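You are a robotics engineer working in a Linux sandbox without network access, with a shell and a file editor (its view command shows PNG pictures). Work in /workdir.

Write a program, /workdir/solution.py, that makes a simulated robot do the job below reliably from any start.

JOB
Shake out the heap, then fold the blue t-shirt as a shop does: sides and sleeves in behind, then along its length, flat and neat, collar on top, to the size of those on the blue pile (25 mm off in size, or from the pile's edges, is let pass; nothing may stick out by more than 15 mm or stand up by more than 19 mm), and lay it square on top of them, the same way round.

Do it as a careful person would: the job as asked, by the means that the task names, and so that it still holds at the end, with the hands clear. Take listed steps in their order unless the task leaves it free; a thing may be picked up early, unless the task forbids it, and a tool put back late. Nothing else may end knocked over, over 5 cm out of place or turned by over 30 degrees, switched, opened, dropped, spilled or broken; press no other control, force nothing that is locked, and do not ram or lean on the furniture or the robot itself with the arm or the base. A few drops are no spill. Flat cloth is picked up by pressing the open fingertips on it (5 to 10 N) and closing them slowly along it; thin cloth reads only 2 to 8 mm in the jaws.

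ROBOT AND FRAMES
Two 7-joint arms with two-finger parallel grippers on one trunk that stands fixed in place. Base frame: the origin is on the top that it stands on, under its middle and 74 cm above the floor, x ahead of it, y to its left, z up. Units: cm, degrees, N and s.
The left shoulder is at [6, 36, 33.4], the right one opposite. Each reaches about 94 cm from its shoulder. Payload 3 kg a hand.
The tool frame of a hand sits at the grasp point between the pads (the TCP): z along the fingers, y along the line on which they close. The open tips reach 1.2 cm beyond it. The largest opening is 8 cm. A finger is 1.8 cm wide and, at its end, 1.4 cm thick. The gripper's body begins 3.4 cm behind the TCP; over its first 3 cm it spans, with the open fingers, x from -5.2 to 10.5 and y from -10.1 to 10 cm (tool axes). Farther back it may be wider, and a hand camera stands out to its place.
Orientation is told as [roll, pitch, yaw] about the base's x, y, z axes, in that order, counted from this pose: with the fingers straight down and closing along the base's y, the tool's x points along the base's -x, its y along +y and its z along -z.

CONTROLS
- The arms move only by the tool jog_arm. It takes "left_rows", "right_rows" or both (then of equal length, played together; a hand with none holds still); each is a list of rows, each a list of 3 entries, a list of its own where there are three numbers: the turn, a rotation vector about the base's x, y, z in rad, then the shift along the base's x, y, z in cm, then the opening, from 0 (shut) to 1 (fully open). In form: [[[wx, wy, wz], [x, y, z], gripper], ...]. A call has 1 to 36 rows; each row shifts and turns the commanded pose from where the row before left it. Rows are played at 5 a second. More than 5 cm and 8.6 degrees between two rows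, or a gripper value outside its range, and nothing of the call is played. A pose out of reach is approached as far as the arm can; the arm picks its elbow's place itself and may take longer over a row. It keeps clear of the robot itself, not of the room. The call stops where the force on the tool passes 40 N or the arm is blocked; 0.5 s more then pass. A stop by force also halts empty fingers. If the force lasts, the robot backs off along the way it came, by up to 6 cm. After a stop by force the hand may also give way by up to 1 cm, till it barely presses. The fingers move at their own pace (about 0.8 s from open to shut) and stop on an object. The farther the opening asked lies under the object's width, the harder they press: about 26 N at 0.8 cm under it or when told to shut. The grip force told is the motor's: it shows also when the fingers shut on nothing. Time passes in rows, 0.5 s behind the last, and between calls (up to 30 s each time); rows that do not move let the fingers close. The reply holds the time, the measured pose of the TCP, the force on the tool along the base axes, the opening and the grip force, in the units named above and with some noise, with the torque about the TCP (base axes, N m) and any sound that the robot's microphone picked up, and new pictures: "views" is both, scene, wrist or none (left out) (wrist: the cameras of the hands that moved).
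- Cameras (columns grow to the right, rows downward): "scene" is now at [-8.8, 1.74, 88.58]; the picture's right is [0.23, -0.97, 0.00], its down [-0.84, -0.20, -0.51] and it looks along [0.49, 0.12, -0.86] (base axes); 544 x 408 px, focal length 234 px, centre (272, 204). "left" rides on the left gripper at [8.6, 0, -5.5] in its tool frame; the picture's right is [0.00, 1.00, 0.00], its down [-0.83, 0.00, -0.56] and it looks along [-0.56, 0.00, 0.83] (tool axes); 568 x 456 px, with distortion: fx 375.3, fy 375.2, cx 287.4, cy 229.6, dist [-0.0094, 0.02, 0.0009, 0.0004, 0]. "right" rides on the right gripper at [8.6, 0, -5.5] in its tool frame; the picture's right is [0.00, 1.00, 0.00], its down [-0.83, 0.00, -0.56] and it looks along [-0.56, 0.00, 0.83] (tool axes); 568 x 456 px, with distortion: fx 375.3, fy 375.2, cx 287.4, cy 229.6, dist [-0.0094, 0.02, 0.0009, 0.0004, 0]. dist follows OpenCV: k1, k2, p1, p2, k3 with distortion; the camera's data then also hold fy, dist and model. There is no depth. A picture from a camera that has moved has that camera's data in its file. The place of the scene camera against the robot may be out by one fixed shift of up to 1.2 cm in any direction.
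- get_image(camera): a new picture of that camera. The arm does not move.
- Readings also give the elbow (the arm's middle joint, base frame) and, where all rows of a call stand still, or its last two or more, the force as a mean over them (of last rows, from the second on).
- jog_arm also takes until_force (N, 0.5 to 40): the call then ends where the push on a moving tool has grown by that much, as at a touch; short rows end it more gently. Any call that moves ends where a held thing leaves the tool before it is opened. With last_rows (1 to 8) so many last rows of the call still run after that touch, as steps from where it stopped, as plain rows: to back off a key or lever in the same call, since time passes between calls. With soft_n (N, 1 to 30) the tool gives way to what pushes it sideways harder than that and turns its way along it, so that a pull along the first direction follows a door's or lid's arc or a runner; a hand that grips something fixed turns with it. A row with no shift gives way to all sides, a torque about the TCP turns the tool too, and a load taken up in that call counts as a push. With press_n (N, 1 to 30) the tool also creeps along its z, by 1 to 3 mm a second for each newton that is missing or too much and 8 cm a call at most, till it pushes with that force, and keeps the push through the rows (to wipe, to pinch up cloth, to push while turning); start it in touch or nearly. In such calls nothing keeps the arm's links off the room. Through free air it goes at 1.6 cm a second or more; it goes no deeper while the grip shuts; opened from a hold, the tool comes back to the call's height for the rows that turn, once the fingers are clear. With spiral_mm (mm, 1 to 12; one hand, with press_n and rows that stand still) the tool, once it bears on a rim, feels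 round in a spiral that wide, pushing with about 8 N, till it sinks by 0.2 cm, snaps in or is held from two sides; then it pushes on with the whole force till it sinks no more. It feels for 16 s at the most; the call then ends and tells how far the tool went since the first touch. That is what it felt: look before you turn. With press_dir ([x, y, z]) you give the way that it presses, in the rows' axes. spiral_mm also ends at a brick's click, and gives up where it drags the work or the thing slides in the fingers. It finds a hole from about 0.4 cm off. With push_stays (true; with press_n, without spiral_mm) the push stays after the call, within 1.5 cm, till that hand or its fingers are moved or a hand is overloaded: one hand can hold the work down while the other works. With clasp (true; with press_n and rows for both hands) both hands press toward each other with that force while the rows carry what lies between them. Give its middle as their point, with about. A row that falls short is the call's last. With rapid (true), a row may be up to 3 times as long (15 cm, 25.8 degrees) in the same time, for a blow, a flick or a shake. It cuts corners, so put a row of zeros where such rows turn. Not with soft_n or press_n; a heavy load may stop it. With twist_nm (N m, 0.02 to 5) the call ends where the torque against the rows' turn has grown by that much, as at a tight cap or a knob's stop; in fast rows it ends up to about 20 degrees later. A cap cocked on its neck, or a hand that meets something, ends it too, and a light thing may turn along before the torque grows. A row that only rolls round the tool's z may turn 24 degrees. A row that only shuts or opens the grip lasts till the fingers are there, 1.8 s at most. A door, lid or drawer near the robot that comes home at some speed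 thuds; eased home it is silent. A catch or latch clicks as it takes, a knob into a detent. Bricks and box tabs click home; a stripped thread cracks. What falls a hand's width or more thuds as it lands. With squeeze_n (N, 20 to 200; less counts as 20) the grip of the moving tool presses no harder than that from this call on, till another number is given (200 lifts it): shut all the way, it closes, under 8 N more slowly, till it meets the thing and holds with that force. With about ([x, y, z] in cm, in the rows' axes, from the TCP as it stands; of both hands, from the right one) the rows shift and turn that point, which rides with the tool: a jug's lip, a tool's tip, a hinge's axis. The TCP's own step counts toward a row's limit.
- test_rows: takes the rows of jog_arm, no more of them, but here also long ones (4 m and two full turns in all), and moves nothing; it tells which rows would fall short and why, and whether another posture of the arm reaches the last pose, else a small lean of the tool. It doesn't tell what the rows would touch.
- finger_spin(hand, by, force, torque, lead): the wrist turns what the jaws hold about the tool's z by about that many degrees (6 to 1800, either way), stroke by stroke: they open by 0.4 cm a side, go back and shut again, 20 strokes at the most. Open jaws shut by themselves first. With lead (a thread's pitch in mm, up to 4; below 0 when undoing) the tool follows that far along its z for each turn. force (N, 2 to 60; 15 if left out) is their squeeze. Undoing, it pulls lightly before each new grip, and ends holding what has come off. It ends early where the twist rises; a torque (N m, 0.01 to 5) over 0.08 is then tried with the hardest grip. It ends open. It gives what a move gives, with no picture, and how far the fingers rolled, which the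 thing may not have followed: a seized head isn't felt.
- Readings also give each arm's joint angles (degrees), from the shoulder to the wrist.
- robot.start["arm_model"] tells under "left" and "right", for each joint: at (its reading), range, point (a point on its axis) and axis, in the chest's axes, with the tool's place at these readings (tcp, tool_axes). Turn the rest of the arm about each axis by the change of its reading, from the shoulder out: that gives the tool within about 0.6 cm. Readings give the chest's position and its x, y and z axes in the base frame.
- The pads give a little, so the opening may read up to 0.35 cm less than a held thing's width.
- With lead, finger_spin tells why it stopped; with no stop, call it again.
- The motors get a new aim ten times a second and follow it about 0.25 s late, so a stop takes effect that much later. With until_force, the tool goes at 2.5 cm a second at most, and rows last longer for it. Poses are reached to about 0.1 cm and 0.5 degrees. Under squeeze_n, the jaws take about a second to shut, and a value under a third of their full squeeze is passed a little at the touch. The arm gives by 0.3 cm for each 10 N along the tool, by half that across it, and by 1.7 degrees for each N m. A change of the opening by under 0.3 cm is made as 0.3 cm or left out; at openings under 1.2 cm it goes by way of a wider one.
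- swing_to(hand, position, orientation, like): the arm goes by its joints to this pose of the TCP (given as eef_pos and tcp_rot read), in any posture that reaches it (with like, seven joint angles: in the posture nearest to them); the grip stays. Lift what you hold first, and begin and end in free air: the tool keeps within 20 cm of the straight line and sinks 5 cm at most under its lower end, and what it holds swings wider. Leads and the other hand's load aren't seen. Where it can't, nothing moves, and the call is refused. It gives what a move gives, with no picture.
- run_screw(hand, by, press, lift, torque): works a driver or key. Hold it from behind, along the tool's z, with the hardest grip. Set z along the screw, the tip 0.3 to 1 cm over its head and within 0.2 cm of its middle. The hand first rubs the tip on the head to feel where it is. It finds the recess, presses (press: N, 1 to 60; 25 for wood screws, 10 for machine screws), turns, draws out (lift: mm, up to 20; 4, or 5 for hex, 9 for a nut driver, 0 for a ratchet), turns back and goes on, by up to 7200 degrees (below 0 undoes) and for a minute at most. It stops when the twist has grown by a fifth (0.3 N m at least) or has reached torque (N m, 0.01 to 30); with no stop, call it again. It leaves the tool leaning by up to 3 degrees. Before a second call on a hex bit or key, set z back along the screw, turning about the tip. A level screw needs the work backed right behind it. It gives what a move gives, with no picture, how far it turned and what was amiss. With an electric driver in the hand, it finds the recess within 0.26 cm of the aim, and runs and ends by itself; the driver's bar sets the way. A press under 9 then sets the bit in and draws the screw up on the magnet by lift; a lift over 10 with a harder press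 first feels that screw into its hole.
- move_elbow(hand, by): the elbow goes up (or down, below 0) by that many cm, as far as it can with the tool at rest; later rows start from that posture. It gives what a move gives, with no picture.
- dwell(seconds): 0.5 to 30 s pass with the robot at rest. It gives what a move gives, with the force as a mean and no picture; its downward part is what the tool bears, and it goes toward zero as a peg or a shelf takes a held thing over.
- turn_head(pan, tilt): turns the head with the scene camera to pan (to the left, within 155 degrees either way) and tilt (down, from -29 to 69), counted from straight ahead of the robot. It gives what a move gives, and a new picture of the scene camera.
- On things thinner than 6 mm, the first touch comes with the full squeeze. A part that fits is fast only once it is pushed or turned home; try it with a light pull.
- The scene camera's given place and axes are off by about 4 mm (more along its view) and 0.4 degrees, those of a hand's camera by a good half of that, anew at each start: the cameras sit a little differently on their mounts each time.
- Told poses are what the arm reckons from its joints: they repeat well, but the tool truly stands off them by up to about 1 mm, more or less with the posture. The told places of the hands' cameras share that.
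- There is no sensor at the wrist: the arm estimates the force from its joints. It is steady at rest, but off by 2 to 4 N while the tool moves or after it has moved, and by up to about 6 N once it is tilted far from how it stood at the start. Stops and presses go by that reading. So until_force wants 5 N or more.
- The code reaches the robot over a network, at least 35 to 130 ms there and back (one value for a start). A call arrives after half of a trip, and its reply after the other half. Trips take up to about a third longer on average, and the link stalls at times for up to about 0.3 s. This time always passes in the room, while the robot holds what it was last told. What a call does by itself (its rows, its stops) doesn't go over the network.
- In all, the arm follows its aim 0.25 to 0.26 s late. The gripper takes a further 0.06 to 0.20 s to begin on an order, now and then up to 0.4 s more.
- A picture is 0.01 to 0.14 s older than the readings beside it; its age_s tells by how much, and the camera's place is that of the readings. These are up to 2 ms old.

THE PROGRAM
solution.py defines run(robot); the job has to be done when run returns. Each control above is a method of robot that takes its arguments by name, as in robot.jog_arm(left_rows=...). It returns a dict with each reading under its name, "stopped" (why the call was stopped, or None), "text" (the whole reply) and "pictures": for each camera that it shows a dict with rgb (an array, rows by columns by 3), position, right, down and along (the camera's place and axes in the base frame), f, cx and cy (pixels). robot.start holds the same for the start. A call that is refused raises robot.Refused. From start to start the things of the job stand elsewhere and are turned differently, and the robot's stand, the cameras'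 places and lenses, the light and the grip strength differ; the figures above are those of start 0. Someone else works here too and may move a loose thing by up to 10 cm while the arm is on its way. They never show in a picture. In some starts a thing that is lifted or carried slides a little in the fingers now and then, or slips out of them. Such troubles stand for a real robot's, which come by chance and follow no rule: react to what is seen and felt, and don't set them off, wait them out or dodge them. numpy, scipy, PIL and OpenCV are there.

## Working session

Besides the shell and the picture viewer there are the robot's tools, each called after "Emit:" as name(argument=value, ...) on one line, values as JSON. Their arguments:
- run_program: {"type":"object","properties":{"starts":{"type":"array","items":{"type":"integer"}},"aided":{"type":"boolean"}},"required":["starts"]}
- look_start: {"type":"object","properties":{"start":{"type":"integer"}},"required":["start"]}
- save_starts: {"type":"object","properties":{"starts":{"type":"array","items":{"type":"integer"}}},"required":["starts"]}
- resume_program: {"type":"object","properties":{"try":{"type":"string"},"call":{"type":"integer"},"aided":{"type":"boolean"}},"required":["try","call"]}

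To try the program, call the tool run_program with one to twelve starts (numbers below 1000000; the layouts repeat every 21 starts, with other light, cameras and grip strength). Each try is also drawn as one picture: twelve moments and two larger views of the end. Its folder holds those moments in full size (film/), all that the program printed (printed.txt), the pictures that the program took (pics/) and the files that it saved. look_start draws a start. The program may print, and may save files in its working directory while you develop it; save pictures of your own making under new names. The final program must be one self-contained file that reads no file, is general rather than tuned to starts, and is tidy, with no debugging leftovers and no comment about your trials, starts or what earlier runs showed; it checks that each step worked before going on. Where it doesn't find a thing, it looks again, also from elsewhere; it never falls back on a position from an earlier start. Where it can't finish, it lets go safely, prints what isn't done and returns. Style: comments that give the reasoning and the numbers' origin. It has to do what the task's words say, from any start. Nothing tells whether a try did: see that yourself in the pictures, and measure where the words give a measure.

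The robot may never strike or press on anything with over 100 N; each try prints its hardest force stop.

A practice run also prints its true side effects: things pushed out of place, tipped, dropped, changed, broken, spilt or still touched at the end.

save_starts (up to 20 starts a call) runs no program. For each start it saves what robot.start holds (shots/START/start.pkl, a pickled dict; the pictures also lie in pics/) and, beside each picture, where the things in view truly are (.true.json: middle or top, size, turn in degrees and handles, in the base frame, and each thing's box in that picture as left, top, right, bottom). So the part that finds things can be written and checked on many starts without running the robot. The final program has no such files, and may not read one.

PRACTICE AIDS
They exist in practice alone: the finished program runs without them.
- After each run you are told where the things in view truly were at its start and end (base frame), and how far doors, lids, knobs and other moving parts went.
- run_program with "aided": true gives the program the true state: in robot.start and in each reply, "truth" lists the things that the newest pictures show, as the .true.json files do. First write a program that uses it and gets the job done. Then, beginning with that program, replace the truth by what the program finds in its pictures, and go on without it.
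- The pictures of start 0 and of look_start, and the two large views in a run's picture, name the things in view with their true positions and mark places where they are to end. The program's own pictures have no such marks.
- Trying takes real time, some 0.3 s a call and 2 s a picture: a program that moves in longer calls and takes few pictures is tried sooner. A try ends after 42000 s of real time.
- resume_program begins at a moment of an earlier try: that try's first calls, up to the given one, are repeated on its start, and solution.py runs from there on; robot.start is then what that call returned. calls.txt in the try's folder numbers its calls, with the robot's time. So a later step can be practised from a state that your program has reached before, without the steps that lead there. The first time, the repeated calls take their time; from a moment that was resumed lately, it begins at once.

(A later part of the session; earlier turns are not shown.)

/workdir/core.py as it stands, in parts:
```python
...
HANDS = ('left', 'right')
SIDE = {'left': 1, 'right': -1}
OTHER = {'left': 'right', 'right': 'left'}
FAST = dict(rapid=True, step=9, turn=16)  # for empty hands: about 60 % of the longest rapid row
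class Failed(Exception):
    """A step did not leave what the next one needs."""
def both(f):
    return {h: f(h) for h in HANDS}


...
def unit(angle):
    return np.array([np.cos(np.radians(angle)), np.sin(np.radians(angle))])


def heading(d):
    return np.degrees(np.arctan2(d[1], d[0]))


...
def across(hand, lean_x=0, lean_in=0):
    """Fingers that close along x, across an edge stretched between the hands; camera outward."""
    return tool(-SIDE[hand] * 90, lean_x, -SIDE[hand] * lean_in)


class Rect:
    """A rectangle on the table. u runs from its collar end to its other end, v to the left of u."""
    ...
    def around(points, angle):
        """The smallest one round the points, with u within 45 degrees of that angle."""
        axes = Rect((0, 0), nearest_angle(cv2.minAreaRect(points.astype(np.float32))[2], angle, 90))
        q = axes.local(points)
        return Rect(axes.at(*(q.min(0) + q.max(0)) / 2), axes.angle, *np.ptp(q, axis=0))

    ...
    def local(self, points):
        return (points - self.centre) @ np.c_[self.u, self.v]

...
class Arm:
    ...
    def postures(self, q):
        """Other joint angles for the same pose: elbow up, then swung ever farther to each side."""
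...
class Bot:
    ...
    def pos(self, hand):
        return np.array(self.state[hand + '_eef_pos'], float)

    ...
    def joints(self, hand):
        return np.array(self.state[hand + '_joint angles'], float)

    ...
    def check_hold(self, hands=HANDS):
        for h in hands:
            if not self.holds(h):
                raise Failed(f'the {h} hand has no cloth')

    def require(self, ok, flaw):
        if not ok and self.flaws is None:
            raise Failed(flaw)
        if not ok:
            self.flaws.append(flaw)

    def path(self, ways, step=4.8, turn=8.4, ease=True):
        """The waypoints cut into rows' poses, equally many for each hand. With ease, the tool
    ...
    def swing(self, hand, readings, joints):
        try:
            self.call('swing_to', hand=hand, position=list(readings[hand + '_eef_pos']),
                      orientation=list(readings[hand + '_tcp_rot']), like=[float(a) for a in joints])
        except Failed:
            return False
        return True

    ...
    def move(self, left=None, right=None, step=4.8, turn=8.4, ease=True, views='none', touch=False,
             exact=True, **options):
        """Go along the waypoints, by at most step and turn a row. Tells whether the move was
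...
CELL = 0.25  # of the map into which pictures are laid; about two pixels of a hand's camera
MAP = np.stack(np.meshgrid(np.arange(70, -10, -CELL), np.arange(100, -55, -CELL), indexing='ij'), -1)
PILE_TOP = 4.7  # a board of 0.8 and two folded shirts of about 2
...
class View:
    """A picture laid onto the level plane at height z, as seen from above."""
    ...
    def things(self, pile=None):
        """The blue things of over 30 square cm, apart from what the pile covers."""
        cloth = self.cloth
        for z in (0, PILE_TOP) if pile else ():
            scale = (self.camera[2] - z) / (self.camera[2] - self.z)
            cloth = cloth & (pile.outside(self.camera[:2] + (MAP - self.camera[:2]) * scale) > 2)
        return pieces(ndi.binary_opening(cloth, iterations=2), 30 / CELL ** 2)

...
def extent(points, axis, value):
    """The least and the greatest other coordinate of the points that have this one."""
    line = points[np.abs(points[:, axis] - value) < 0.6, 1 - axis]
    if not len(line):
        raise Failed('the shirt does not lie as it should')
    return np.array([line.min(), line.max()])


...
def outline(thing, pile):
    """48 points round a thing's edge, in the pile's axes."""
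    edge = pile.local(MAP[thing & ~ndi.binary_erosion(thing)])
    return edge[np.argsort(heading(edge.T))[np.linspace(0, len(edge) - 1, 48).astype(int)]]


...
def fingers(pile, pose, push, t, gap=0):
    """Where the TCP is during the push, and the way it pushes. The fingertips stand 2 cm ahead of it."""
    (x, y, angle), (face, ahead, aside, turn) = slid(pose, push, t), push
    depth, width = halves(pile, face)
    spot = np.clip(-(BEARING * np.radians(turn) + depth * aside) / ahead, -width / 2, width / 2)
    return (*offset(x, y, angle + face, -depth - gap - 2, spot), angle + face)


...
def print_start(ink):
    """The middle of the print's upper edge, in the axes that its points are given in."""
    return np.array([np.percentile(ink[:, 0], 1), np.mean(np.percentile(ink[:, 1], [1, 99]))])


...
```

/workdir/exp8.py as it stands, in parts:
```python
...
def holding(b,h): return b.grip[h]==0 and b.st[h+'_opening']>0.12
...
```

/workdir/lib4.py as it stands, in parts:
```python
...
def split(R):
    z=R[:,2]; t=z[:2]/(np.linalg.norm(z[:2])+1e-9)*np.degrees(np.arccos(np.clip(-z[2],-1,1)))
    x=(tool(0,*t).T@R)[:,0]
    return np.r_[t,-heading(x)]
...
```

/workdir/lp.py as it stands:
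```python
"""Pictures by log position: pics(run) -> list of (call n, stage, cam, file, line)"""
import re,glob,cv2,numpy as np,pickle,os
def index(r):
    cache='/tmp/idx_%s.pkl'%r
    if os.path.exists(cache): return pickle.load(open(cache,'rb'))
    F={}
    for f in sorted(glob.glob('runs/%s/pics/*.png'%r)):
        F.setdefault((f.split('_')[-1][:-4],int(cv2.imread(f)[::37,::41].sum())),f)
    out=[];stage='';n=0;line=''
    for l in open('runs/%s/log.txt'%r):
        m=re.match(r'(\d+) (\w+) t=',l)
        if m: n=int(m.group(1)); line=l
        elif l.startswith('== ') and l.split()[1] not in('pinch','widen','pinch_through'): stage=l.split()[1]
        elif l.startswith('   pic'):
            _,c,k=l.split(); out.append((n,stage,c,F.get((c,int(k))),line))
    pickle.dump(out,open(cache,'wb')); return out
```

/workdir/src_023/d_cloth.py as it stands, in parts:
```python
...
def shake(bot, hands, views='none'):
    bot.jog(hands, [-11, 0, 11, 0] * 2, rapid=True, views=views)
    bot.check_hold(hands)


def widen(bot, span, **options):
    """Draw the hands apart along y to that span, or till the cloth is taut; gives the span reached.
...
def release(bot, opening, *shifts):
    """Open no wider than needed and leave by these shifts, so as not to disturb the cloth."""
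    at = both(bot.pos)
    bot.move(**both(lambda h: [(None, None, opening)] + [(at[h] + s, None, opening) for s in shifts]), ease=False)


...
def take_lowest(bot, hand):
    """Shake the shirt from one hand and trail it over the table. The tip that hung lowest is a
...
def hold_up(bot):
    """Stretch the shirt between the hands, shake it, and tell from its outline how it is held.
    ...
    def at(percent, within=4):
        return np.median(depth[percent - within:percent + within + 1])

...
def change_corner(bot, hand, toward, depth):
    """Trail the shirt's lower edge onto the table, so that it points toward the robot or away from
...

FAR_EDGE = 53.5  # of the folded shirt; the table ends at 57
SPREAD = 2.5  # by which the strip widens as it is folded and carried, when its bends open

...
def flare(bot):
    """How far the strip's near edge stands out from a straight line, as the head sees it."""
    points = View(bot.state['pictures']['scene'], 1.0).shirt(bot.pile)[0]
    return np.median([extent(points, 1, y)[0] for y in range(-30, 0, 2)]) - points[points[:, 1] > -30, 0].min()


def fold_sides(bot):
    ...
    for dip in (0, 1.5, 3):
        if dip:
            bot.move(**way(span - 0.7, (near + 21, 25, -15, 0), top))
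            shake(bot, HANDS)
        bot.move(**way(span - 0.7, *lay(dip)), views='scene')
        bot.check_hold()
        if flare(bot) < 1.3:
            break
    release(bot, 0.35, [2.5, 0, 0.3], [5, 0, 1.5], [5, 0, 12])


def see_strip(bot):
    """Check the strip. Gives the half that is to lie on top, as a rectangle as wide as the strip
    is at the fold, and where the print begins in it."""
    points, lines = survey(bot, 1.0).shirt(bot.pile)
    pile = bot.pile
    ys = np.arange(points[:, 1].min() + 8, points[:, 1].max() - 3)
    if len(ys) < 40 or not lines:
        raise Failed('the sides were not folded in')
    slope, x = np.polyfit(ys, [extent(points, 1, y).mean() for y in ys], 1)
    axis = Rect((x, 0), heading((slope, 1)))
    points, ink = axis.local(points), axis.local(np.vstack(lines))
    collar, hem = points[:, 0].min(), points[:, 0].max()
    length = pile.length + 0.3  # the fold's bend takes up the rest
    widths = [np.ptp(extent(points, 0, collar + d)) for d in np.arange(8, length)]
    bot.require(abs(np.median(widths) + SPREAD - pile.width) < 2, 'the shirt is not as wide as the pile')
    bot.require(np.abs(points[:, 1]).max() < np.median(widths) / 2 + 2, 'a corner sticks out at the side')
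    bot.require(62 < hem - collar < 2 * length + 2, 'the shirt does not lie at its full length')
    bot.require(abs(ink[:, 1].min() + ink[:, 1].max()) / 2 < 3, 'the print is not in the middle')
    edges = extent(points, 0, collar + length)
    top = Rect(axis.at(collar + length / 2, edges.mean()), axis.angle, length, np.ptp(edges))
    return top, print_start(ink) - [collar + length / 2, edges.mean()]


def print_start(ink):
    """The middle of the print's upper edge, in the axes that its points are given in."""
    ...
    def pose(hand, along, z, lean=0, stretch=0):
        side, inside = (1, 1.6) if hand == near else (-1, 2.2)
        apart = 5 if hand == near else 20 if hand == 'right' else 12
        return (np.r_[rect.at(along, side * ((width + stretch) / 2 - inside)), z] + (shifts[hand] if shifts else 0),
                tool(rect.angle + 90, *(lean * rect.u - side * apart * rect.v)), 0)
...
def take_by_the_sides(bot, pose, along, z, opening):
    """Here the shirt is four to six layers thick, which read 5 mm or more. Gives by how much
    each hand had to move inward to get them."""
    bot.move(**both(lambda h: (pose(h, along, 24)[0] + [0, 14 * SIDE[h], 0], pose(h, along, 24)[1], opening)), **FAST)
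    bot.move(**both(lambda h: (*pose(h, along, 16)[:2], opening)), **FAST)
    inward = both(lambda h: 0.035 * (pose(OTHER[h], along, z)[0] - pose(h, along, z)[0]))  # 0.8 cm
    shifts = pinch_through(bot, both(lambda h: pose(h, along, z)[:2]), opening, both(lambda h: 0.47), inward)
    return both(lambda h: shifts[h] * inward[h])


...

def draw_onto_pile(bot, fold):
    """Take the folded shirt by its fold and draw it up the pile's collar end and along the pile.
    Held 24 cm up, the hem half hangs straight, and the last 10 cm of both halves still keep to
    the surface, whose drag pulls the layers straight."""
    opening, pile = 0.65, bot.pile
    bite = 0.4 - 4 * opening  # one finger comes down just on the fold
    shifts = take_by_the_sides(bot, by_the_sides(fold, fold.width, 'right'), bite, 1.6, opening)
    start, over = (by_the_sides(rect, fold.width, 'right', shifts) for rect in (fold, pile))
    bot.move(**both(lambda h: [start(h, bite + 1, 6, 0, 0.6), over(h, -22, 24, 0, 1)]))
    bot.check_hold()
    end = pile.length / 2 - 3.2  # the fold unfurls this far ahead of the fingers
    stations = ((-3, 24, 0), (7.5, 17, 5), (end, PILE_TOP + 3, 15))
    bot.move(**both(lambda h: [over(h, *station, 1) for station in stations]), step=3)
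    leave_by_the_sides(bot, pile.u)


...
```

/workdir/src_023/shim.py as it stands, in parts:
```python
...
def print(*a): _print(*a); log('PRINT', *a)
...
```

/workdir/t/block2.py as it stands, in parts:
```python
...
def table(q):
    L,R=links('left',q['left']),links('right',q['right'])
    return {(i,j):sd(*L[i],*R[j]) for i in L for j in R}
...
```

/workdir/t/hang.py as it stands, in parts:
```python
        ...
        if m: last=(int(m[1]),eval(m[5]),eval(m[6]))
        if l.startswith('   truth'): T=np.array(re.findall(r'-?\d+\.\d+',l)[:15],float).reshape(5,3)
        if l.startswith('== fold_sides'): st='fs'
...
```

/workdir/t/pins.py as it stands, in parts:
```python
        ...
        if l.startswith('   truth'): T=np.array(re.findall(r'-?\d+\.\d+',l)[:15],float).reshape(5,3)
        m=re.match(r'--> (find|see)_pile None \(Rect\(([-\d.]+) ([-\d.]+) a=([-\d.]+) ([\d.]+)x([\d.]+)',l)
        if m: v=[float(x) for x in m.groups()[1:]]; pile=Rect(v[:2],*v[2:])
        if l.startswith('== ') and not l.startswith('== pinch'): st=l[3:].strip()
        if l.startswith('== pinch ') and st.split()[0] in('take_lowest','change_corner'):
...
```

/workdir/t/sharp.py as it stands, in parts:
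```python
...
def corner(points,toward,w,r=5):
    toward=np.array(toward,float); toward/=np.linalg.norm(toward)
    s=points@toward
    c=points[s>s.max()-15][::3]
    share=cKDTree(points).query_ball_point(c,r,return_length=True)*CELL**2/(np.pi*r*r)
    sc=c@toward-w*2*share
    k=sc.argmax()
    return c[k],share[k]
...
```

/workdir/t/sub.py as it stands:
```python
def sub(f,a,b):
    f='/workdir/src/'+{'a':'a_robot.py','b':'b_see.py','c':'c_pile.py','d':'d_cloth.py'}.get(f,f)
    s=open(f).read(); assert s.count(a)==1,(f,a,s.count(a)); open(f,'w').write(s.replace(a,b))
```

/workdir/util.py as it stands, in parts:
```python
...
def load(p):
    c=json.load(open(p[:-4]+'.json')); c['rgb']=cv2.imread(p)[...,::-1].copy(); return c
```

```bash
cd /workdir; python3 - <<'E'
import re,glob
for f in ['022_start30','022_start37','023_start0','023_start25','023_start3','022_start25','023_start37','023_start29']:
    T=open('runs/%s/log.txt'%f).read()
    i=T.rindex('== draw_onto_pile')
    J0=[l for l in T[:i].split('\n') if re.match(r'\d+ (jog|swing)',l)][-3:]
    J=[l for l in T[i:].split('\n') if re.match(r'\d+ (jog|swing)',l)][:6]
    print(f,*[(j.split()[1][0],re.findall(r'L \[(.*?)\]',j)[0].replace(' ',''),re.findall(r'E \[(.*?)\]',j)[0].replace(' ','')) for j in J0+J])
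E
grep -h "move_elbow" runs/*/log.txt | head -3 | cut -c1-200; grep -l move_elbow runs/*/solution.py | head -3
```

```text
022_start30 ('j', '36.05,47.65,16.96', '9,39,66') ('j', '50.15,23.2,44.97', '17,34,64') ('j', '49.7,-9.21,45.02', '24,26,59') ('j', '52.55,8.9,24.06', '20,34,63') ('j', '52.56,-4.93,15.92', '29,29,55') ('j', '52.5,-4.98,8.82', '32,28,52') ('j', '52.59,-5.09,1.96', '34,27,48') ('j', '52.49,-5.0,2.52', '33,27,48') ('j', '49.75,-0.5,23.91', '23,32,61')
022_start37 ('j', '35.23,49.73,16.77', '10,39,66') ('j', '51.0,25.75,44.98', '17,35,64') ('j', '48.75,-7.89,45.03', '24,27,59') ('j', '50.42,11.59,24.04', '17,33,64') ('j', '50.31,-2.45,16.02', '28,30,57') ('j', '50.49,-2.51,8.8', '31,30,54') ('j', '50.54,-2.51,2.11', '33,28,50') ('j', '50.41,-2.35,2.47', '33,28,50') ('j', '50.4,-2.35,2.47', '33,28,50')
023_start0 ('j', '34.85,50.6,16.97', '9,39,66') ('j', '50.79,26.67,44.92', '17,35,64') ('j', '50.98,-6.41,45.0', '24,27,59') ('j', '53.25,14.1,24.0', '19,34,64') ('j', '53.23,0.1,16.06', '28,31,57') ('j', '53.37,0.2,8.77', '31,31,54') ('j', '53.32,0.12,1.86', '33,29,50') ('j', '53.27,0.14,2.5', '33,29,50') ('j', '55.95,4.92,24.04', '25,33,60')
023_start25 ('s', '36.74,47.09,16.82', '9,39,66') ('j', '50.93,22.91,45.11', '17,34,64') ('j', '50.38,-9.37,44.89', '24,27,59') ('j', '52.34,9.69,24.07', '20,34,63') ('s', '52.31,9.67,24.05', '18,30,63') ('j', '52.33,-4.44,16.06', '24,23,57') ('j', '52.4,-4.41,8.76', '26,22,54') ('j', '52.48,-4.56,2.09', '29,20,51') ('j', '52.37,-4.41,2.51', '28,20,51')
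023_start3 ('j', '38.05,47.02,17.02', '10,39,66') ('j', '51.02,22.94,45.1', '18,35,64') ('j', '49.95,-9.87,44.86', '24,27,59') ('j', '51.24,8.99,24.04', '20,35,63') ('s', '51.29,8.99,24.1', '17,30,63') ('j', '51.27,-4.96,15.97', '24,23,58') ('j', '51.33,-5.0,8.73', '26,21,55') ('j', '51.39,-5.12,2.12', '28,20,51') ('j', '51.29,-4.96,2.56', '28,20,51')
022_start25 ('s', '66.07,15.85,30.08', '22,32,61') ('j', '50.92,37.98,45.08', '16,36,64') ('j', '48.79,-8.66,44.97', '23,26,60') ('j', '50.88,9.86,23.97', '18,32,64') ('j', '50.68,-4.14,15.99', '26,26,58') ('j', '50.78,-4.29,8.76', '28,25,54') ('j', '50.84,-4.33,2.1', '31,24,51') ('j', '50.79,-4.18,2.56', '31,24,51') ('j', '54.34,2.59,23.9', '23,30,61')
023_start37 ('j', '34.12,47.02,16.95', '7,38,66') ('j', '49.97,23.25,44.89', '16,34,64') ('j', '49.47,-9.23,45.02', '24,27,59') ('j', '51.07,8.73,24.01', '20,34,63') ('s', '51.09,8.78,24.03', '17,30,63') ('j', '51.02,-5.28,16.01', '24,23,58') ('j', '51.01,-5.22,8.7', '26,21,55') ('j', '51.2,-5.3,2.27', '28,20,51') ('j', '51.09,-5.19,2.68', '28,20,51')
023_start29 ('j', '35.18,48.2,16.99', '10,37,66') ('j', '50.97,24.3,45.0', '17,36,64') ('j', '50.03,-8.23,44.96', '26,29,58') ('s', '49.99,-8.31,44.92', '22,25,60') ('j', '51.84,10.36,23.95', '18,31,63') ('j', '51.87,-3.83,16.06', '25,25,58') ('j', '51.9,-3.68,8.79', '28,24,55') ('j', '51.92,-3.85,2.12', '30,22,51') ('j', '51.85,-3.74,2.57', '30,23,51')
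8 move_elbow t=25.0 real=1 L [33.9, 38.49, 4.09] [1, 20, -98] 8.0 F [0.2, -1.0, 0.0] E [18, 38, 64] R [45.04, -24.97, 39.99] [0, 0, 90] 8.0 F [-0.7, 1.2, -0.7] E [-1, -39, 65] 
runs/005_start0/solution.py
runs/005_start1/solution.py
runs/005_start10/solution.py
```

```bash
cd /workdir; python3 - <<'E'
import re,glob
for f in sorted(glob.glob('runs/02[23]*/log.txt')):
    T=open(f).read()
    if '== fold_length' not in T: continue
    i=T.rindex('== fold_length')
    seg=T[i:]; seg=seg[:seg.index('== see_packet')] if '== see_packet' in seg else seg[:9000]
    J=[l for l in seg.split('\n') if re.match(r'\d+ (jog|swing)',l)]
    t=[float(re.search(r't=([\d.]+)',j)[1]) for j in J]
    print(f[5:-8],' '.join('%s%.1f(%s|%s)'%(j.split()[1][0],b-a,*[e.replace(' ','') for e in re.findall(r'E \[(.*?)\]',j)]) for j,a,b in list(zip(J,[t[0]]+t,t))[:9]))
E
```

```text
022_start23 j0.0(2,43,65|17,-33,64) j1.1(11,27,64|24,-28,59) j1.5(14,22,62|28,-28,56) j9.3(16,17,58|30,-26,53) j1.3(16,17,58|30,-26,53) j2.8(14,20,61|17,-35,64) j2.4(18,18,58|31,-24,51) j7.1(14,27,64|28,-25,55) j2.1(-5,39,64|21,-31,62)
022_start25 j0.0(-2,41,65|17,-33,64) j0.9(11,28,65|24,-29,59) j0.8(16,23,62|28,-28,56) j9.4(19,19,58|31,-27,53) j1.4(19,19,58|30,-27,53) j2.1(16,22,61|16,-35,64) j2.2(18,18,58|31,-25,51) j2.0(15,28,64|28,-26,55) j2.2(-11,35,61|21,-32,62)
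022_start26 j0.0(2,43,65|18,-32,64) j1.0(11,27,65|24,-27,59) j0.9(14,22,62|27,-25,56) j5.6(17,17,58|30,-24,53) j1.4(17,18,58|30,-24,53) j2.7(15,21,61|17,-34,64) j3.0(19,19,58|30,-22,51) j2.4(14,27,64|27,-24,55) j2.1(-7,37,64|21,-30,62)
022_start28 j0.0(0,43,65|18,-32,63) j1.0(10,28,65|25,-28,59) j0.9(14,23,62|28,-27,55) j5.2(17,18,58|31,-25,52) j1.4(17,18,59|30,-25,52) j2.8(15,21,61|18,-34,64) j3.0(17,18,59|31,-23,50) j2.3(14,28,64|28,-24,54) s1.6(11,26,64|28,-24,54)
022_start30 j0.0(-2,39,65|18,-33,64) j1.2(12,27,64|25,-29,59) j0.9(17,24,62|28,-28,56) j5.3(21,19,57|31,-27,52) j1.4(20,20,58|31,-27,53) j2.8(18,22,60|17,-35,64) j3.2(18,18,58|31,-25,51) j6.5(16,28,63|29,-26,55) j2.6(-11,33,61|22,-32,62)
022_start32 j0.0(2,42,65|18,-33,64) j1.7(11,27,64|24,-28,59) j0.8(15,22,62|27,-26,56) j4.8(17,17,58|30,-25,53) j1.4(17,18,58|30,-25,53) j2.8(15,20,61|17,-34,64) j3.0(19,19,58|30,-23,51) j2.7(15,27,64|27,-24,55) j2.0(-6,37,64|21,-31,62)
022_start36 j0.0(1,43,65|17,-33,64) j0.9(11,27,64|23,-27,60) j0.9(14,22,62|27,-26,57) j9.4(16,17,58|29,-25,53) j1.4(16,18,58|29,-25,53) j2.7(15,21,61|16,-34,64) j2.9(18,18,58|30,-23,52) j2.1(14,27,64|27,-24,56) j2.1(-7,38,63|20,-30,62)
022_start37 j0.0(-2,41,65|17,-33,64) j1.0(10,28,65|24,-28,59) j1.0(16,24,62|28,-28,56) j5.0(19,19,58|31,-26,52) j1.4(19,19,58|30,-27,53) j1.5(19,19,58|30,-27,53) j1.3(16,24,62|30,-27,53) j10.1(19,19,58|30,-27,53) j1.3(19,19,58|30,-27,53)
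022_start39 j0.0(-3,40,65|17,-33,64) j1.1(11,28,65|24,-28,59) j1.1(17,24,62|27,-27,57) j9.3(20,20,58|30,-25,53) j1.4(20,20,58|30,-25,53) j2.8(18,22,61|16,-34,64) j2.9(18,19,58|30,-23,51) j6.4(16,28,64|28,-25,55) j2.4(-11,34,61|21,-31,62)
023_start0 j0.0(1,43,65|19,-32,63) j1.0(11,28,65|25,-26,58) j0.8(15,23,62|28,-25,55) j9.3(17,18,58|30,-24,52) j1.4(17,18,59|30,-24,52) j1.6(17,18,59|30,-24,52) j0.8(17,18,59|27,-25,56) j9.9(17,18,59|30,-24,52) j1.3(17,18,59|30,-24,52)
023_start12 j0.0(2,40,66|18,-34,64) j0.9(12,26,64|25,-29,59) j1.7(16,22,61|28,-29,56) j5.5(18,18,57|31,-28,53)
023_start14 j0.0(-1,39,65|18,-33,64) j1.7(12,27,64|25,-29,59) j1.7(17,24,61|28,-29,56) j5.1(21,19,57|31,-28,53) j1.4(20,20,58|31,-28,53) j2.8(18,21,60|16,-35,64) j2.2(20,19,58|32,-26,51) j6.4(17,28,63|29,-27,55) j2.1(-8,34,63|21,-32,62)
023_start25 j0.0(3,41,66|17,-33,64) j1.1(12,27,64|24,-27,60) j0.9(15,22,62|27,-26,57) j4.7(17,17,58|30,-25,53) j1.4(17,17,58|30,-25,53) j2.0(15,20,60|16,-34,64) j2.2(20,19,58|30,-23,51) j2.2(15,27,63|27,-24,55) j2.0(-5,36,64|21,-31,62)
023_start29 j0.0(2,41,65|17,-33,64) j1.1(11,27,64|24,-27,59) j0.9(15,23,62|27,-26,56) j9.5(17,18,58|30,-24,53) j1.4(17,18,58|29,-25,53) j2.0(15,21,61|16,-34,64) j2.3(20,20,58|30,-22,51) j1.9(15,28,64|27,-24,55) j1.4(-7,36,63|21,-30,62)
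023_start3 j0.0(2,40,66|17,-33,64) j1.1(12,26,64|24,-29,60) j1.6(16,22,61|27,-28,57) j9.5(18,17,58|30,-26,53) j2.3(18,18,58|30,-26,54) j2.1(16,20,60|16,-35,65) j2.3(19,19,58|30,-24,52) j2.2(15,27,63|28,-26,56) j1.4(-5,36,64|20,-32,62)
023_start31 j0.0(1,41,65|18,-32,63) j1.8(11,28,65|24,-27,59) j0.8(16,23,62|27,-25,56) j9.8(18,18,58|30,-24,52) j1.4(18,19,58|30,-24,52) j2.1(16,22,61|17,-34,64) j2.4(20,20,58|30,-22,50) j2.3(15,28,64|28,-23,54) j1.7(-8,34,63|21,-30,62)
023_start34 j0.0(0,40,65|17,-33,64) j1.1(12,28,64|24,-28,60) j1.0(16,23,62|27,-27,57) j9.3(19,19,58|30,-26,53) j1.4(19,19,58|30,-26,53) j2.2(17,22,60|16,-35,64) j2.2(19,19,58|30,-24,51) j6.4(16,28,64|27,-25,55) s1.0(15,27,64|27,-25,55)
023_start37 j0.0(2,42,65|16,-33,64) j1.7(12,27,64|23,-28,60) j0.9(15,22,62|26,-26,57) j5.1(17,17,58|29,-25,54) j1.3(17,17,58|29,-25,54) j2.8(15,20,60|15,-35,65) j2.2(20,19,58|30,-23,52) j2.7(15,27,63|26,-24,56) j1.3(-5,36,64|20,-31,63)
```

```bash
cd /workdir; python3 - <<'E'
import re,glob
for f in sorted(glob.glob('runs/02[23]*/log.txt')):
    L=open(f).read().split('\n')
    for i,l in enumerate(L):
        if l.startswith('--> hold_up') and re.search(r"\(0, [\d.]+\), 'right': \(3, \d\.|\(1, [\d.]+\), 'right': \(2, \d\.",l):
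            k=max(j for j in range(i) if L[j].startswith('--> widen'))
            J=[x for x in L[:k] if re.match(r'\d+ jog',x)][-2:]+[x for x in L[k:i] if re.match(r'\d+ jog',x)][:1]
            print(f[5:-8],L[k][10:14],l[13:25],[(round(float(re.findall(r'L \[.*?, (.*?),',j)[0])-float(re.findall(r'R \[.*?, (.*?),',j)[0])),[float(x) for x in re.findall(r'F \[.*?, (.*?),',j)]) for j in J],re.findall(r'\] ([\d.]+) F',J[1]),J[1][-60:] if 'stopped' in J[1] and 0 else '')
E
```

```text
022_start23 51.4 'side, front [(35, [0.5, -1.5]), (51, [-3.9, 4.3]), (50, [-1.2, 1.1])] ['0.49', '0.63'] 
022_start25 60.0 'side, front [(43, [1.5, -0.9]), (60, [-5.3, 4.1]), (55, [-1.3, 0.8])] ['0.43', '0.46'] 
022_start26 53.0 'side, front [(36, [0.7, 0.9]), (53, [-5.7, 5.9]), (51, [-4.2, 3.5])] ['0.41', '0.68'] 
022_start28 50.2 'side, front [(34, [-1.3, 1.3]), (50, [-7.4, 4.8]), (48, [-3.9, 4.4])] ['0.46', '0.71'] 
022_start29 59.2 'other', np. [(50, [-1.1, -1.4]), (59, [-4.4, 2.1]), (55, [-0.3, 1.0])] ['0.72', '0.4'] 
022_start30 56.1 'side, front [(38, [-1.0, -0.5]), (56, [-6.5, 4.6]), (54, [-4.4, 4.9])] ['0.41', '0.44'] 
022_start32 54.9 'side, front [(38, [0.0, 1.9]), (55, [-6.3, 7.0]), (53, [-4.1, 5.1])] ['0.4', '0.45'] 
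022_start36 55.7 'side, front [(37, [-0.1, 1.3]), (56, [-5.0, 5.7]), (54, [-1.9, 3.4])] ['0.42', '0.6'] 
022_start37 56.8 'side, front [(41, [-2.3, 0.8]), (57, [-7.9, 7.5]), (55, [-5.2, 3.7])] ['0.51', '0.48'] 
022_start39 55.1 'side, front [(38, [2.8, -0.9]), (55, [-1.2, 6.7]), (53, [0.5, 5.4])] ['0.55', '0.36'] 
023_start0 54.5 'side, front [(37, [2.4, 1.1]), (55, [-2.3, 5.3]), (53, [0.7, 4.4])] ['0.35', '0.67'] 
023_start12 57.8 'side, front [(36, [-0.8, 0.7]), (58, [-5.8, 5.3]), (55, [-2.3, 3.1])] ['0.41', '0.41'] 
023_start12 53.4 'side, back' [(36, [-0.8, 1.2]), (53, [-6.0, 6.6]), (52, [-4.6, 4.4])] ['0.39', '0.69'] 
023_start12 54.0 'side, front [(38, [-0.7, 0.9]), (54, [-5.8, 6.5]), (52, [-4.2, 5.5])] ['0.41', '0.46'] 
023_start14 55.2 'side, front [(38, [0.0, -1.3]), (55, [-5.7, 4.4]), (53, [-3.8, 1.6])] ['0.33', '0.46'] 
023_start14 45.6 'other', np. [(33, [-0.8, -2.1]), (46, [-7.3, 3.2]), (44, [-4.0, 2.0])] ['0.52', '0.5'] 
023_start14 55.4 'side, front [(39, [-0.8, -2.5]), (55, [-6.9, 3.3]), (54, [-4.9, 1.3])] ['0.44', '0.48'] 
023_start19 54.5 'side, front [(38, [-2.1, -1.4]), (55, [-5.3, 4.4]), (53, [-1.7, 3.2])] ['0.44', '0.44'] 
023_start22 48.5 'other', np. [(33, [-1.0, 0.0]), (49, [-3.4, 3.9]), (47, [-2.2, 3.8])] ['0.47', '0.68'] 
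023_start22 42.9 'other', np. [(34, [0.2, 0.3]), (43, [-4.3, 4.9]), (41, [-1.8, 3.1])] ['0.47', '0.79'] 
023_start25 53.7 'side, front [(38, [-1.2, -0.6]), (54, [-3.8, 3.1]), (52, [-3.2, 2.8])] ['0.41', '0.5'] 
023_start27 52.6 'side, front [(34, [-0.6, -1.3]), (53, [-5.4, 3.1]), (51, [-5.9, 3.7])] ['0.44', '0.41'] 
023_start29 55.3 'side, front [(37, [0.9, 0.2]), (55, [-4.3, 3.6]), (54, [-3.0, -0.7])] ['0.4', '0.44'] 
023_start3 56.1 'side, front [(38, [0.2, 2.3]), (56, [-5.4, 4.6]), (54, [-4.1, 5.9])] ['0.41', '0.41'] 
023_start3 53.9 'side, front [(39, [0.2, 1.6]), (54, [-4.3, 5.5]), (52, [-1.2, 5.8])] ['0.37', '0.67'] 
023_start31 50.0 'side, front [(34, [-0.8, -2.2]), (50, [-6.9, 4.2]), (48, [-3.1, 2.5])] ['0.47', '0.43'] 
023_start34 55.5 'side, front [(37, [0.6, -0.7]), (56, [-7.4, 2.6]), (54, [-1.7, 2.0])] ['0.4', '0.65'] 
023_start37 55.5 'side, front [(38, [-0.6, -0.8]), (56, [-3.8, 4.5]), (54, [-3.9, 3.4])] ['0.4', '0.43'] 
```

```bash
cd /workdir; python3 wd.py 023; grep -h -E "^--> (see_strip|see_packet)" runs/023_*/log.txt | cut -c1-120; python3 - <<'E'
import sys,glob,pickle; sys.path.insert(0,'/workdir')
import numpy as np, core
from core import *
from lp import index
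from util import load
import re
for d in sorted(glob.glob('runs/023_*')):
    I=[x for x in index(d[5:]) if x[2]=='left']
    v=View(load(I[0][3]),PILE_TOP)
    for t in v.things():
        p=Rect.around(MAP[t],0)
        if 22<p.width<p.length<42 and t.sum()*CELL**2>0.88*p.length*p.width:
            print(d[5:],np.round([p.length,p.width],1),print_start(p.local(MAP[t&v.ink])).round(1))
E
```

```text
023/25  strip [25.3 25.  24.2 24.8 25.5 25.8] L68.2 packet [25.8 26.2 27.5 26.5] L35.0 | stack far [-0.1 -0.4 -0.3 -0.3] near [1.7 1.4 0.6 0.1] ends [-0.8  0.8]
023/29  strip [26.5 26.  26.  25.5 24.8 24.5] L67.8 packet [27.3 28.  28.  26.5] L35.0 | stack far [2.4 2.1 1.  0.1] near [-0.3 -0.3 -0.2 -0.3] ends [-0.   0.6]
023/3   strip [26.3 26.  25.5 26.  26.2 28.5] L68.2 packet [25.3 26.5 27.  26.2] L35.5 | stack far [ 1.4  0.9  0.1 -0.1] near [-0.2 -0.4 -0.4 -0.7] ends [0.2 0.4]
023/31  strip [24.8 25.  25.2 24.8 24.8 25.3] L66.0 packet [25.  26.2 27.5 26.5] L36.2 | stack far [ 0.3  0.6 -0.2 -0.2] near [1.3 1.1 0.6 0.1] ends [ 0.2 -0.1]
023/34  strip [25.8 25.8 25.5 25.5 25.8 25.3] L67.8 packet [25.8 26.5 27.5 27. ] L36.0 | stack far [0.7 0.8 0.3 0.3] near [-0.1  0.7  0.3 -0.2] ends [-0.1  1.1]
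023/37  strip [24.3 24.3 24.  23.8 24.8 25.3] L68.0 packet [25.3 25.5 26.2 25.2] L34.8 | stack far [ 2.3  1.8  0.2 -0.5] near [-0.7 -0.7 -0.8 -0.9] ends [-0.6  1. ]
--> see_strip (Rect(42.0 -20.4 a=90.6 35.5x26.0), array([-3.1, -0. ])) top_z 4.7
--> see_packet Rect(41.4 0.9 a=95.9 0.0x27.9) top_z 5.6
--> see_packet Rect(41.4 1.0 a=96.5 0.0x27.9) top_z 5.6
--> see_strip (Rect(41.0 -23.2 a=89.4 35.5x25.5), array([1.3, 1.6])) top_z 2.5
--> see_packet Rect(41.1 -2.4 a=89.3 0.0x27.1) top_z 4.6
--> see_packet Rect(41.1 -2.4 a=89.3 0.0x27.1) top_z 4.6
--> see_strip (Rect(41.3 -24.1 a=88.4 35.5x25.5), array([1.8, 0.8])) top_z 2.3
--> see_strip (Rect(41.1 -22.4 a=90.0 35.3x24.8), array([1.8, 1.4])) top_z 2.4
--> see_strip (Rect(41.0 -23.2 a=89.4 35.3x25.3), array([0.5, 0.6])) top_z 2.5
--> see_packet Rect(40.9 -2.7 a=88.6 0.0x25.8) top_z 4.7
--> see_packet Rect(41.0 -2.7 a=88.6 0.0x25.9) top_z 4.7
--> see_strip (Rect(41.4 -23.4 a=89.9 35.8x24.8), array([1.9, 2.4])) top_z 2.8
--> see_packet Rect(41.2 -2.7 a=91.4 0.0x26.6) top_z 4.6
--> see_packet Rect(41.1 -2.5 a=91.4 0.0x26.7) top_z 4.6
--> see_strip (Rect(41.0 -22.3 a=90.0 35.4x25.0), array([ 1.5, -0.3])) top_z 3.4
--> see_packet Rect(40.8 -1.2 a=88.6 0.0x26.5) top_z 3.8
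--> see_packet Rect(40.9 -1.2 a=88.6 0.0x26.4) top_z 3.8
--> see_strip (Rect(40.9 -23.9 a=89.6 35.7x24.5), array([ 1.7, -0.5])) top_z 3.1
--> see_packet Rect(40.4 -2.7 a=88.6 0.0x26.2) top_z 4.0
--> see_packet Rect(40.3 -2.6 a=89.3 0.0x26.4) top_z 4.0
--> see_strip (Rect(42.1 -21.2 a=90.6 35.4x24.8), array([1.5, 0.4])) top_z 3.0
--> see_packet Rect(41.7 -0.3 a=91.4 0.0x26.5) top_z 4.5
--> see_packet Rect(41.7 -0.3 a=91.4 0.0x26.5) top_z 4.5
--> see_strip (Rect(40.5 -23.0 a=88.7 35.9x25.3), array([1.2, 0.9])) top_z 2.3
--> see_packet Rect(40.9 -1.5 a=87.3 0.0x26.9) top_z 4.3
--> see_packet Rect(40.9 -1.5 a=87.3 0.0x26.9) top_z 4.3
--> see_strip (Rect(40.5 -23.2 a=89.6 35.5x23.8), array([2. , 1.2])) top_z 2.6
--> see_packet Rect(40.6 -2.7 a=88.5 0.0x25.4) top_z 4.6
--> see_packet Rect(40.6 -2.7 a=88.5 0.0x25.4) top_z 4.6
023_start0 [35.2 27.5] [ 1.8 -0.1]
023_start12 [35.2 27.6] [ 1.8 -0.1]
023_start14 [35.  27.2] [2. 0.]
023_start19 [35.2 27.4] [ 1.8 -0.1]
023_start22 [35.2 27.6] [ 1.7 -0. ]
023_start25 [35.5 27.7] [ 1.7 -0.2]
023_start27 [35.2 27.6] [ 1.8 -0.1]
023_start29 [35.1 27.5] [ 1.8 -0. ]
023_start3 [35.4 27.8] [ 1.8 -0.2]
023_start31 [35.1 27.4] [ 1.9 -0.2]
023_start34 [35.6 27.7] [ 1.9 -0.1]
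023_start37 [35.2 27.7] [ 1.8 -0.1]
```

```bash
cd /workdir/t; cat > e24.py <<'E'
from sub import sub
sub('a',"from scipy.spatial.transform import Rotation\n","from scipy.signal import find_peaks\nfrom scipy.spatial import cKDTree\nfrom scipy.spatial.transform import Rotation\n")
sub('a',"""        self.outline = None  # points round it, in its own axes
""","""        self.outline = None  # points round it, in its own axes
        self.print_place = None  # where its top shirt's print begins, in the same axes
""")
sub('a','''    def prepare(self, ease=True, **ways):''','''    def untwist(self, hand):
        """Bring the elbow to the top of its circle."""
        self.swing(hand, self.state, next(self.arm[hand].postures(self.joints(hand))))

    def prepare(self, ease=True, **ways):''')

sub('b','''def corner(points, toward):
    """Where to pinch the corner that reaches farthest that way, and the way it points.
    3 cm in from the tip leaves room for the cloth to slide a little in the fingers."""
    tip = points[np.argmax(points @ toward)]
''','''def corner(points, toward, among=True):
    """Where to pinch the corner, among these points, that reaches farthest that way, and the way it
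    points. A blunt end is a shoulder or a fold, so a right angle, which fills a quarter of a circle
    less than an edge does, counts as 10 cm farther. 3 cm in from the tip leaves room for the cloth
    to slide a little in the fingers."""
    if not np.any(among):
        raise Failed('no corner of the shirt lies within reach')
    filled = cKDTree(points).query_ball_point(points, 5, return_length=True) * CELL ** 2 / (np.pi * 5 ** 2)
    tip = points[np.argmax(np.where(among, points @ unit(heading(toward)) - 40 * filled, -np.inf))]
''')
sub('b','''def hanging_outline(bot):''','''def print_start(ink):
    """The middle of the print's upper edge, in the axes that its points are given in."""
    return np.array([np.percentile(ink[:, 0], 1), np.mean(np.percentile(ink[:, 1], [1, 99]))])


def hanging_outline(bot):''')
sub('d','''def print_start(ink):
    """The middle of the print's upper edge, in the axes that its points are given in."""
    return np.array([np.percentile(ink[:, 0], 1), np.mean(np.percentile(ink[:, 1], [1, 99]))])


''','')
sub('c',"bot.pile, bot.outline = pile, outline(thing, pile)","bot.pile, bot.outline, bot.print_place = pile, outline(thing, pile), print_start(ink)")

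sub('d','''    middle = points.mean(0)
    points = points[(points[:, 0] > 18) & (points[:, 0] < 56) & (np.abs(points[:, 1] + 2) < 38)]  # in reach
    if not len(points):
        raise Failed('the shirt lies out of reach')
    spot, way = corner(points, points[np.argmax(np.linalg.norm(points - middle, axis=1))] - middle)
''','''    outward = points - points.mean(0)
    in_reach = (points[:, 0] > 18) & (points[:, 0] < 56) & (np.abs(points[:, 1] + 2) < 38)
    spot, way = corner(points, outward[np.argmax(np.linalg.norm(outward, axis=1) * in_reach)], in_reach)
''')

sub('d','''    Gives that, and how far below the hands the corner hangs that is to be taken next."""''',
'''    Gives that, how far below the hands the corner hangs that is to be taken next, and its y where
    the hold alone does not tell which corner it is."""''')
sub('d',"return 'sleeves', at(50)","return 'sleeves', at(50), None")
sub('d',"return 'diagonal' if left > right else 'mirrored', lowest","return 'diagonal' if left > right else 'mirrored', lowest, None")
sub('d','''    if not long and span > 49 and 30 < at(37, 12) < 51 and lowest > 55 and depth.argmax() > 55 and at(90) > 40:
        return 'side, front' if ink > 0.008 else 'side, back', at(30, 10)  # the print is 3 to 6 % of the front
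    return 'other', lowest
''','''    side = not long and 39 < at(37, 12) < 51 and lowest > 55 and depth.argmax() > 55 and at(90) > 40
    front = ink > 0.008  # the print is 3 to 6 % of the front
    if side and (span > 47 or not front):  # a shorter side has its sleeve wound up
        return 'side, front' if front else 'side, back', at(30, 10), None
    # Held by a hem corner and somewhere near the collar, a sleeve hangs just right of the middle.
    # It has to hang 25 cm to be laid on the table.
    tips = find_peaks(depth, height=max(25, 0.65 * lowest), prominence=2)[0]
    if (long or side) and len(tips):
        tip = min(tips, key=lambda percent: abs(percent - 58))
        return 'askew', depth[tip], np.interp(tip, (0, 100), [bot.pos(h)[1] for h in HANDS])
    return 'other', None, None
''')
sub('d',"def change_corner(bot, hand, toward, depth):","def change_corner(bot, hand, toward, depth, at_y):")
sub('d',"(28, max(depth - 19, 20), -42)]","(np.interp(depth, (25, 39), (33.5, 28)), max(depth - 19, 10), -42)]")
sub('d','''    points = points[s * (points[:, 1] - y[OTHER[hand]]) > 12]  # what rises to the other hand is no corner
    if not len(points):
        raise Failed('no corner lies on the table')
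    spot, way = corner(points, toward)
''','''    among = s * (points[:, 1] - y[OTHER[hand]]) > 12  # what rises to the other hand is no corner
    if at_y is not None:
        among &= np.abs(points[:, 1] - at_y) < 8
    spot, way = corner(points, toward, among)
''')
sub('d',"'side, back': ('left', (1, 1))}","'side, back': ('left', (1, 1)), 'askew': ('right', (1, 0))}")
sub('d','''    source = {}  # for each hand, the hold from which it took its corner
''','''    source = {}  # for each hand that has a corner, the hold from which it took it
''')
sub('d',"for _ in range(16):  # twice the longest regular way","for _ in range(22):  # nearly three times the longest regular way")
sub('d','''            source = {h: source.get(h) for h in holding}
''','''            source = {h: source[h] for h in holding if h in source}
''')
sub('d','''                take_lowest(bot, holding[0])
            else:
                hold, depth = hold_up(bot)
                if hold == 'side, front' and len(set(took)) == 2:
                    return
                if hold == 'diagonal' and source['left'] in ('sleeves', 'side, back'):
                    hold = 'last diagonal'
''','''                take_lowest(bot, holding[0])
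                source[took[-1]] = 'one hand'
            else:
                hold, depth, at_y = hold_up(bot)
                if hold == 'side, front' and len(source) == 2:
                    return
                if hold == 'diagonal' and source.get('left') in ('sleeves', 'side, back'):
                    hold = 'last diagonal'
                if hold == 'askew' and 'left' not in source:
                    hold = 'other'
''')
sub('d',"change_corner(bot, hand, toward, depth)\n","change_corner(bot, hand, toward, depth, at_y)\n")

sub('d',"np.linalg.norm(points - cuff, axis=1) - 23.5)","np.linalg.norm(points - cuff, axis=1) - 24.5)")
sub('d',"passes 23.5 from","passes 24.5 from")
sub('d',"{'left': 0.27, 'right': 0.13}","{'left': 0.27, 'right': 0.24}")
E
python3 e24.py; sed -n '/^def fold_sides/,/^def see_strip/p' ../src/d_cloth.py | head -30
```

```text
def fold_sides(bot):
    """Lift the shirt by the fold line: the far side and sleeve drop behind. Lower it toward the
    robot till just the folded width still hangs, so that the near side and sleeve lie face down,
    and lay the front over them."""
    opening = 0.58  # gathers 4.6 cm: enough to hold both layers, little enough for a sharp fold
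    ends = fold_line(bot)
    # At the hem, the back may end short of the front. Both together read 3 mm or more, one 2.5.
    spots = {'left': [*ends['left'] - [0, 3], 1.2], 'right': [*ends['right'] + [0, 1.6], 1.3]}
    bot.move(**both(lambda h: ([*spots[h][:2], 22], across(h), opening)), **FAST)
    shifts = pinch_through(bot, both(lambda h: (spots[h], across(h))), opening, {'left': 0.27, 'right': 0.24},
                           both(lambda h: (0, -1.5 * SIDE[h], 0)))

    # The bends of the two folds take up 2.8 cm of what hangs, and the later steps give 2.5 of it back.
    near, hanging = FAR_EDGE - bot.pile.width - 0.7, bot.pile.width + 0.3

    def way(span, *stations):
        return both(lambda h: [([x, -7 + SIDE[h] * span / 2, z - dip * (h == 'left')], across(h, lean), 0)
                               for x, z, lean, dip in stations])

    # The hem hangs 10 less than the sleeve. Its hand dips early, so that it too trails the right way.
    def lay(dip):
        return [(near + 15, hanging + 16, -20, 8.5 + dip), (near + 1.5, hanging + 4.5, -35, 0),
                (near - 2, hanging, -40, 0), (near + 4, hanging - 6, -40, 0),
                (near + hanging - 6, 6, -30, 0), (near + hanging, 2.4, -30, 0)]

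    top = (near + 23, 52, -5, 0)
    bot.move(**way(np.linalg.norm(bot.pos('left') - bot.pos('right')), (42, 25, -10, 0), top))
    bot.prepare(**way(60, top, *lay(0)))
    span = widen(bot, 63.4 - 1.5 * sum(shifts.values()), views='scene')  # the line's 68, less the ends beyond the pinches
    # The hem hangs straight down, by 38, only if its back was caught along with its front.
```

```bash
cd /workdir/t; cat > e24b.py <<'E'
from sub import sub
s=open('../src/d_cloth.py').read()
a=s.index("    # The bends of the two folds take up 2.8 cm"); b=s.index("    release(bot, 0.35, [2.5, 0, 0.3]")
s=s[:a]+'''    def way(span, stations):
        return both(lambda h: [([x, -7 + SIDE[h] * span / 2, z], across(h, lean), 0) for x, z, lean in stations(h)])

    top = (48, 52, -5)
    bot.move(**way(np.linalg.norm(bot.pos('left') - bot.pos('right')), lambda h: [(42, 25, -10), top]))
    bot.prepare(**way(60, lambda h: [top] + s_curve(bot, h, HEM_HANG)))
    span = widen(bot, 63.4 - 1.5 * sum(shifts.values()), views='scene')  # the line's 68, less the ends beyond the pinches
    hem = min(np.median(hanging_outline(bot)[0][2:7]), HEM_HANG)
    bot.require(hem > 27, 'the hem was not caught by both layers')  # else its end would hang straight down
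    for less in (0, 1.5, 3):  # a flare is a hem that did not turn under: lay it again as if it were shorter
        if less:
            bot.move(**way(span - 0.7, lambda h: [(46, 25, -15), top]))
            shake(bot, HANDS)
        bot.move(**way(span - 0.7, lambda h: s_curve(bot, h, max(hem, 27) - less)), views='scene')
        bot.check_hold()
        if flare(bot) < 1.3:
            break
'''+s[b:]
s=s.replace('''def fold_sides(bot):''','''def s_curve(bot, hand, hem):
    """A hand's stations (x, z, lean) for laying the hanging shirt in an S; the hem hangs that far.
    The bends of the two folds take up 2.8 cm of what still hangs at the turn, and the later steps
    give that back, most of all at the collar."""
    hanging, early, dip = bot.pile.width - 0.5, 0, 0
    if hand == 'left':
        # The hem hangs 10 less than the sleeve. Its hand dips early, so that it too trails the right
        # way, and lets at least 5.7 cm lie down, or the bend would not hold it under.
        hanging, early, dip = min(bot.pile.width + 0.5, hem - 5.7), 8.5, min(HEM_HANG - hem, 1.8)
    near = FAR_EDGE - hanging
    return [(near + 15, hanging + 16 - early - dip, -20), (near + 1.5, hanging + 4.5 - dip, -35),
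            (near - 2, hanging, -40), (near + 4, hanging - 6, -40), (FAR_EDGE - 6, 6, -30), (FAR_EDGE, 2.4, -30)]


def fold_sides(bot):''')
s=s.replace("FAR_EDGE = 53.5  # of the folded shirt; the table ends at 57\n","FAR_EDGE = 53.1  # where the hands lay down the far fold; the table ends at 57\nHEM_HANG = 35.5  # below the hand on the fold line: the body's 48, less 10.2, less half the pinch\n")
open('../src/d_cloth.py','w').write(s)

sub('d','''    bot.require(abs(ink[:, 1].min() + ink[:, 1].max()) / 2 < 3, 'the print is not in the middle')
    edges = extent(points, 0, collar + length)
    top = Rect(axis.at(collar + length / 2, edges.mean()), axis.angle, length, np.ptp(edges))
    return top, print_start(ink) - [collar + length / 2, edges.mean()]
''','''    edges = extent(points, 0, collar + length)
    middle = collar + length / 2, edges.mean()
    print_place = print_start(ink) - middle
    bot.require(np.abs(print_place - bot.print_place).max() < 3, 'the print does not lie as on the pile')
    return Rect(axis.at(*middle), axis.angle, length, np.ptp(edges)), print_place
''')
sub('d','''    bot.move(**both(lambda h: (*pose(h, along, 16)[:2], opening)), **FAST)
''','''    bot.untwist(max(HANDS, key=lambda h: bot.pos(h)[0]))  # the far hand has turned a long way round
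    bot.move(**both(lambda h: (*pose(h, along, 16)[:2], opening)), **FAST)
''')
sub('d','def draw_onto_pile(bot, fold):','def draw_onto_pile(bot, top, fold):')
sub('d','''    bot.move(**both(lambda h: [start(h, bite + 1, 6, 0, 0.6), over(h, -22, 24, 0, 1)]))
''','''    # Squaring a skewed fold would swing the collar aside by three times as much, so most of the skew is kept.
    lead = both(lambda h: 0.75 * SIDE[h] * (fold.width / 2 - 2) * (fold.u @ top.v))
    bot.move(**both(lambda h: [start(h, bite + 1, 6, 0, 0.6), over(h, lead[h] - 22, 24, 0, 1)]))
''')
sub('d',"[over(h, *station, 1) for station in stations]","[over(h, along + lead[h], z, lean, 1) for along, z, lean in stations]")
sub('d',"draw_onto_pile(bot, fold)\n        check","draw_onto_pile(bot, top, fold)\n        check")
E
python3 e24b.py; grep -n "FAR_EDGE" ../src/*.py; sed -n '/^ATTEMPTS/,$p' ../src/d_cloth.py
```

```text
../src/d_cloth.py:242:FAR_EDGE = 53.1  # where the hands lay down the far fold; the table ends at 57
../src/d_cloth.py:290:    near = FAR_EDGE - hanging
../src/d_cloth.py:292:            (near - 2, hanging, -40), (near + 4, hanging - 6, -40), (FAR_EDGE - 6, 6, -30), (FAR_EDGE, 2.4, -30)]
ATTEMPTS = 4


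def fold_and_stack(bot):
    if bot.home:  # the pile is in the way of the unfolded shirt
        see_pile(bot, PILE_TOP)
        return_pile(bot, PILE_TOP)
    shake_out(bot)
    lay_face_up(bot)
    fold_sides(bot)
    top, print_place = see_strip(bot)
    fold_length(bot, top)
    fetch_pile(bot, see_packet(bot, top))
    fold = see_packet(bot, top)
    try:
        draw_onto_pile(bot, top, fold)
        check_stack(bot, print_place)
    except Failed:
        withdraw(bot)
        clear_pile(bot)
        raise


def run(robot):
    bot, undone, z = Bot(robot), [], PILE_TOP
    try:
        bot.call('turn_head', pan=0, tilt=55)  # takes in the table and a shirt held up over it
        find_pile(bot)
        for attempt in range(1, ATTEMPTS + 1):
            bot.flaws = undone if attempt == ATTEMPTS else None
            try:
                fold_and_stack(bot)
                z = STACK_TOP
                break
            except Failed as why:
                print(f'Attempt {attempt} failed: {why}')
                if bot.home or attempt == ATTEMPTS or not any(bot.holds(h) for h in HANDS):
                    withdraw(bot)
        else:
            undone.append('the shirt is not folded and laid on the pile')
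        if bot.home:
            return_pile(bot, z)
    except Failed as why:
        undone.append(str(why))
        withdraw(bot)
    print('Not done: ' + '; '.join(undone) if undone else 'The shirt lies folded on the pile.')
```

```bash
cd /workdir; ./mk; cat > t/pu.py <<'E'
import sys,re,glob,os,time; sys.path.insert(0,'/workdir'); os.chdir('/workdir')
import numpy as np, core
from core import *
from lp import index
from util import load
seen={}
for d in sorted(glob.glob('runs/02[0-3]_*')):
    r=d[5:]; I={(x[0],x[2]):x[3] for x in index(r)}; st=''; f=None
    for l in open(d+'/log.txt'):
        m=re.match(r'(\d+) (\w+) t=',l)
        if m: n=int(m[1]); f=f or (st=='pick_up' and I.get((n,'left')))
        if l.startswith('   truth'): T=np.array(re.findall(r'-?\d+\.\d+',l)[:15],float).reshape(5,3)
        m=re.match(r'--> (find|see)_pile None \(Rect\(([-\d.]+) ([-\d.]+) a=([-\d.]+) ([\d.]+)x([\d.]+)',l)
        if m: v=[float(x) for x in m.groups()[1:]]; pile=Rect(v[:2],*v[2:])
        if l.startswith('== pick_up'): st='pick_up'; f=None
        if l.startswith('== pinch ') and st:
            st=''; p=np.array([float(x) for x in re.findall(r'-?\d+\.\d+',l.replace('float64',''))[:2]])
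            points=MAP[View(load(f),1.0).things(pile)[0]]
            outward=points-points.mean(0); ok=(points[:,0]>18)&(points[:,0]<56)&(np.abs(points[:,1]+2)<38)
            t=time.time(); spot,way=corner(points,outward[np.argmax(np.linalg.norm(outward,axis=1)*ok)],ok); t=time.time()-t
            lab=lambda p:(lambda d:'0123n'[d.argmin()]+' %.1f'%d.min())(np.linalg.norm(T[:,:2]-p,axis=1))
            print(r,n,'old',p.round(1),lab(p),'new',spot.round(1),lab(spot),'MOVED' if np.linalg.norm(p-spot)>1.5 else '','%.1fs'%t)
E
python3 t/pu.py
```

```text
Traceback (most recent call last):
  File "/workdir/t/pu.py", line 18, in <module>
    points=MAP[View(load(f),1.0).things(pile)[0]]
                                        ^^^^
NameError: name 'pile' is not defined
```

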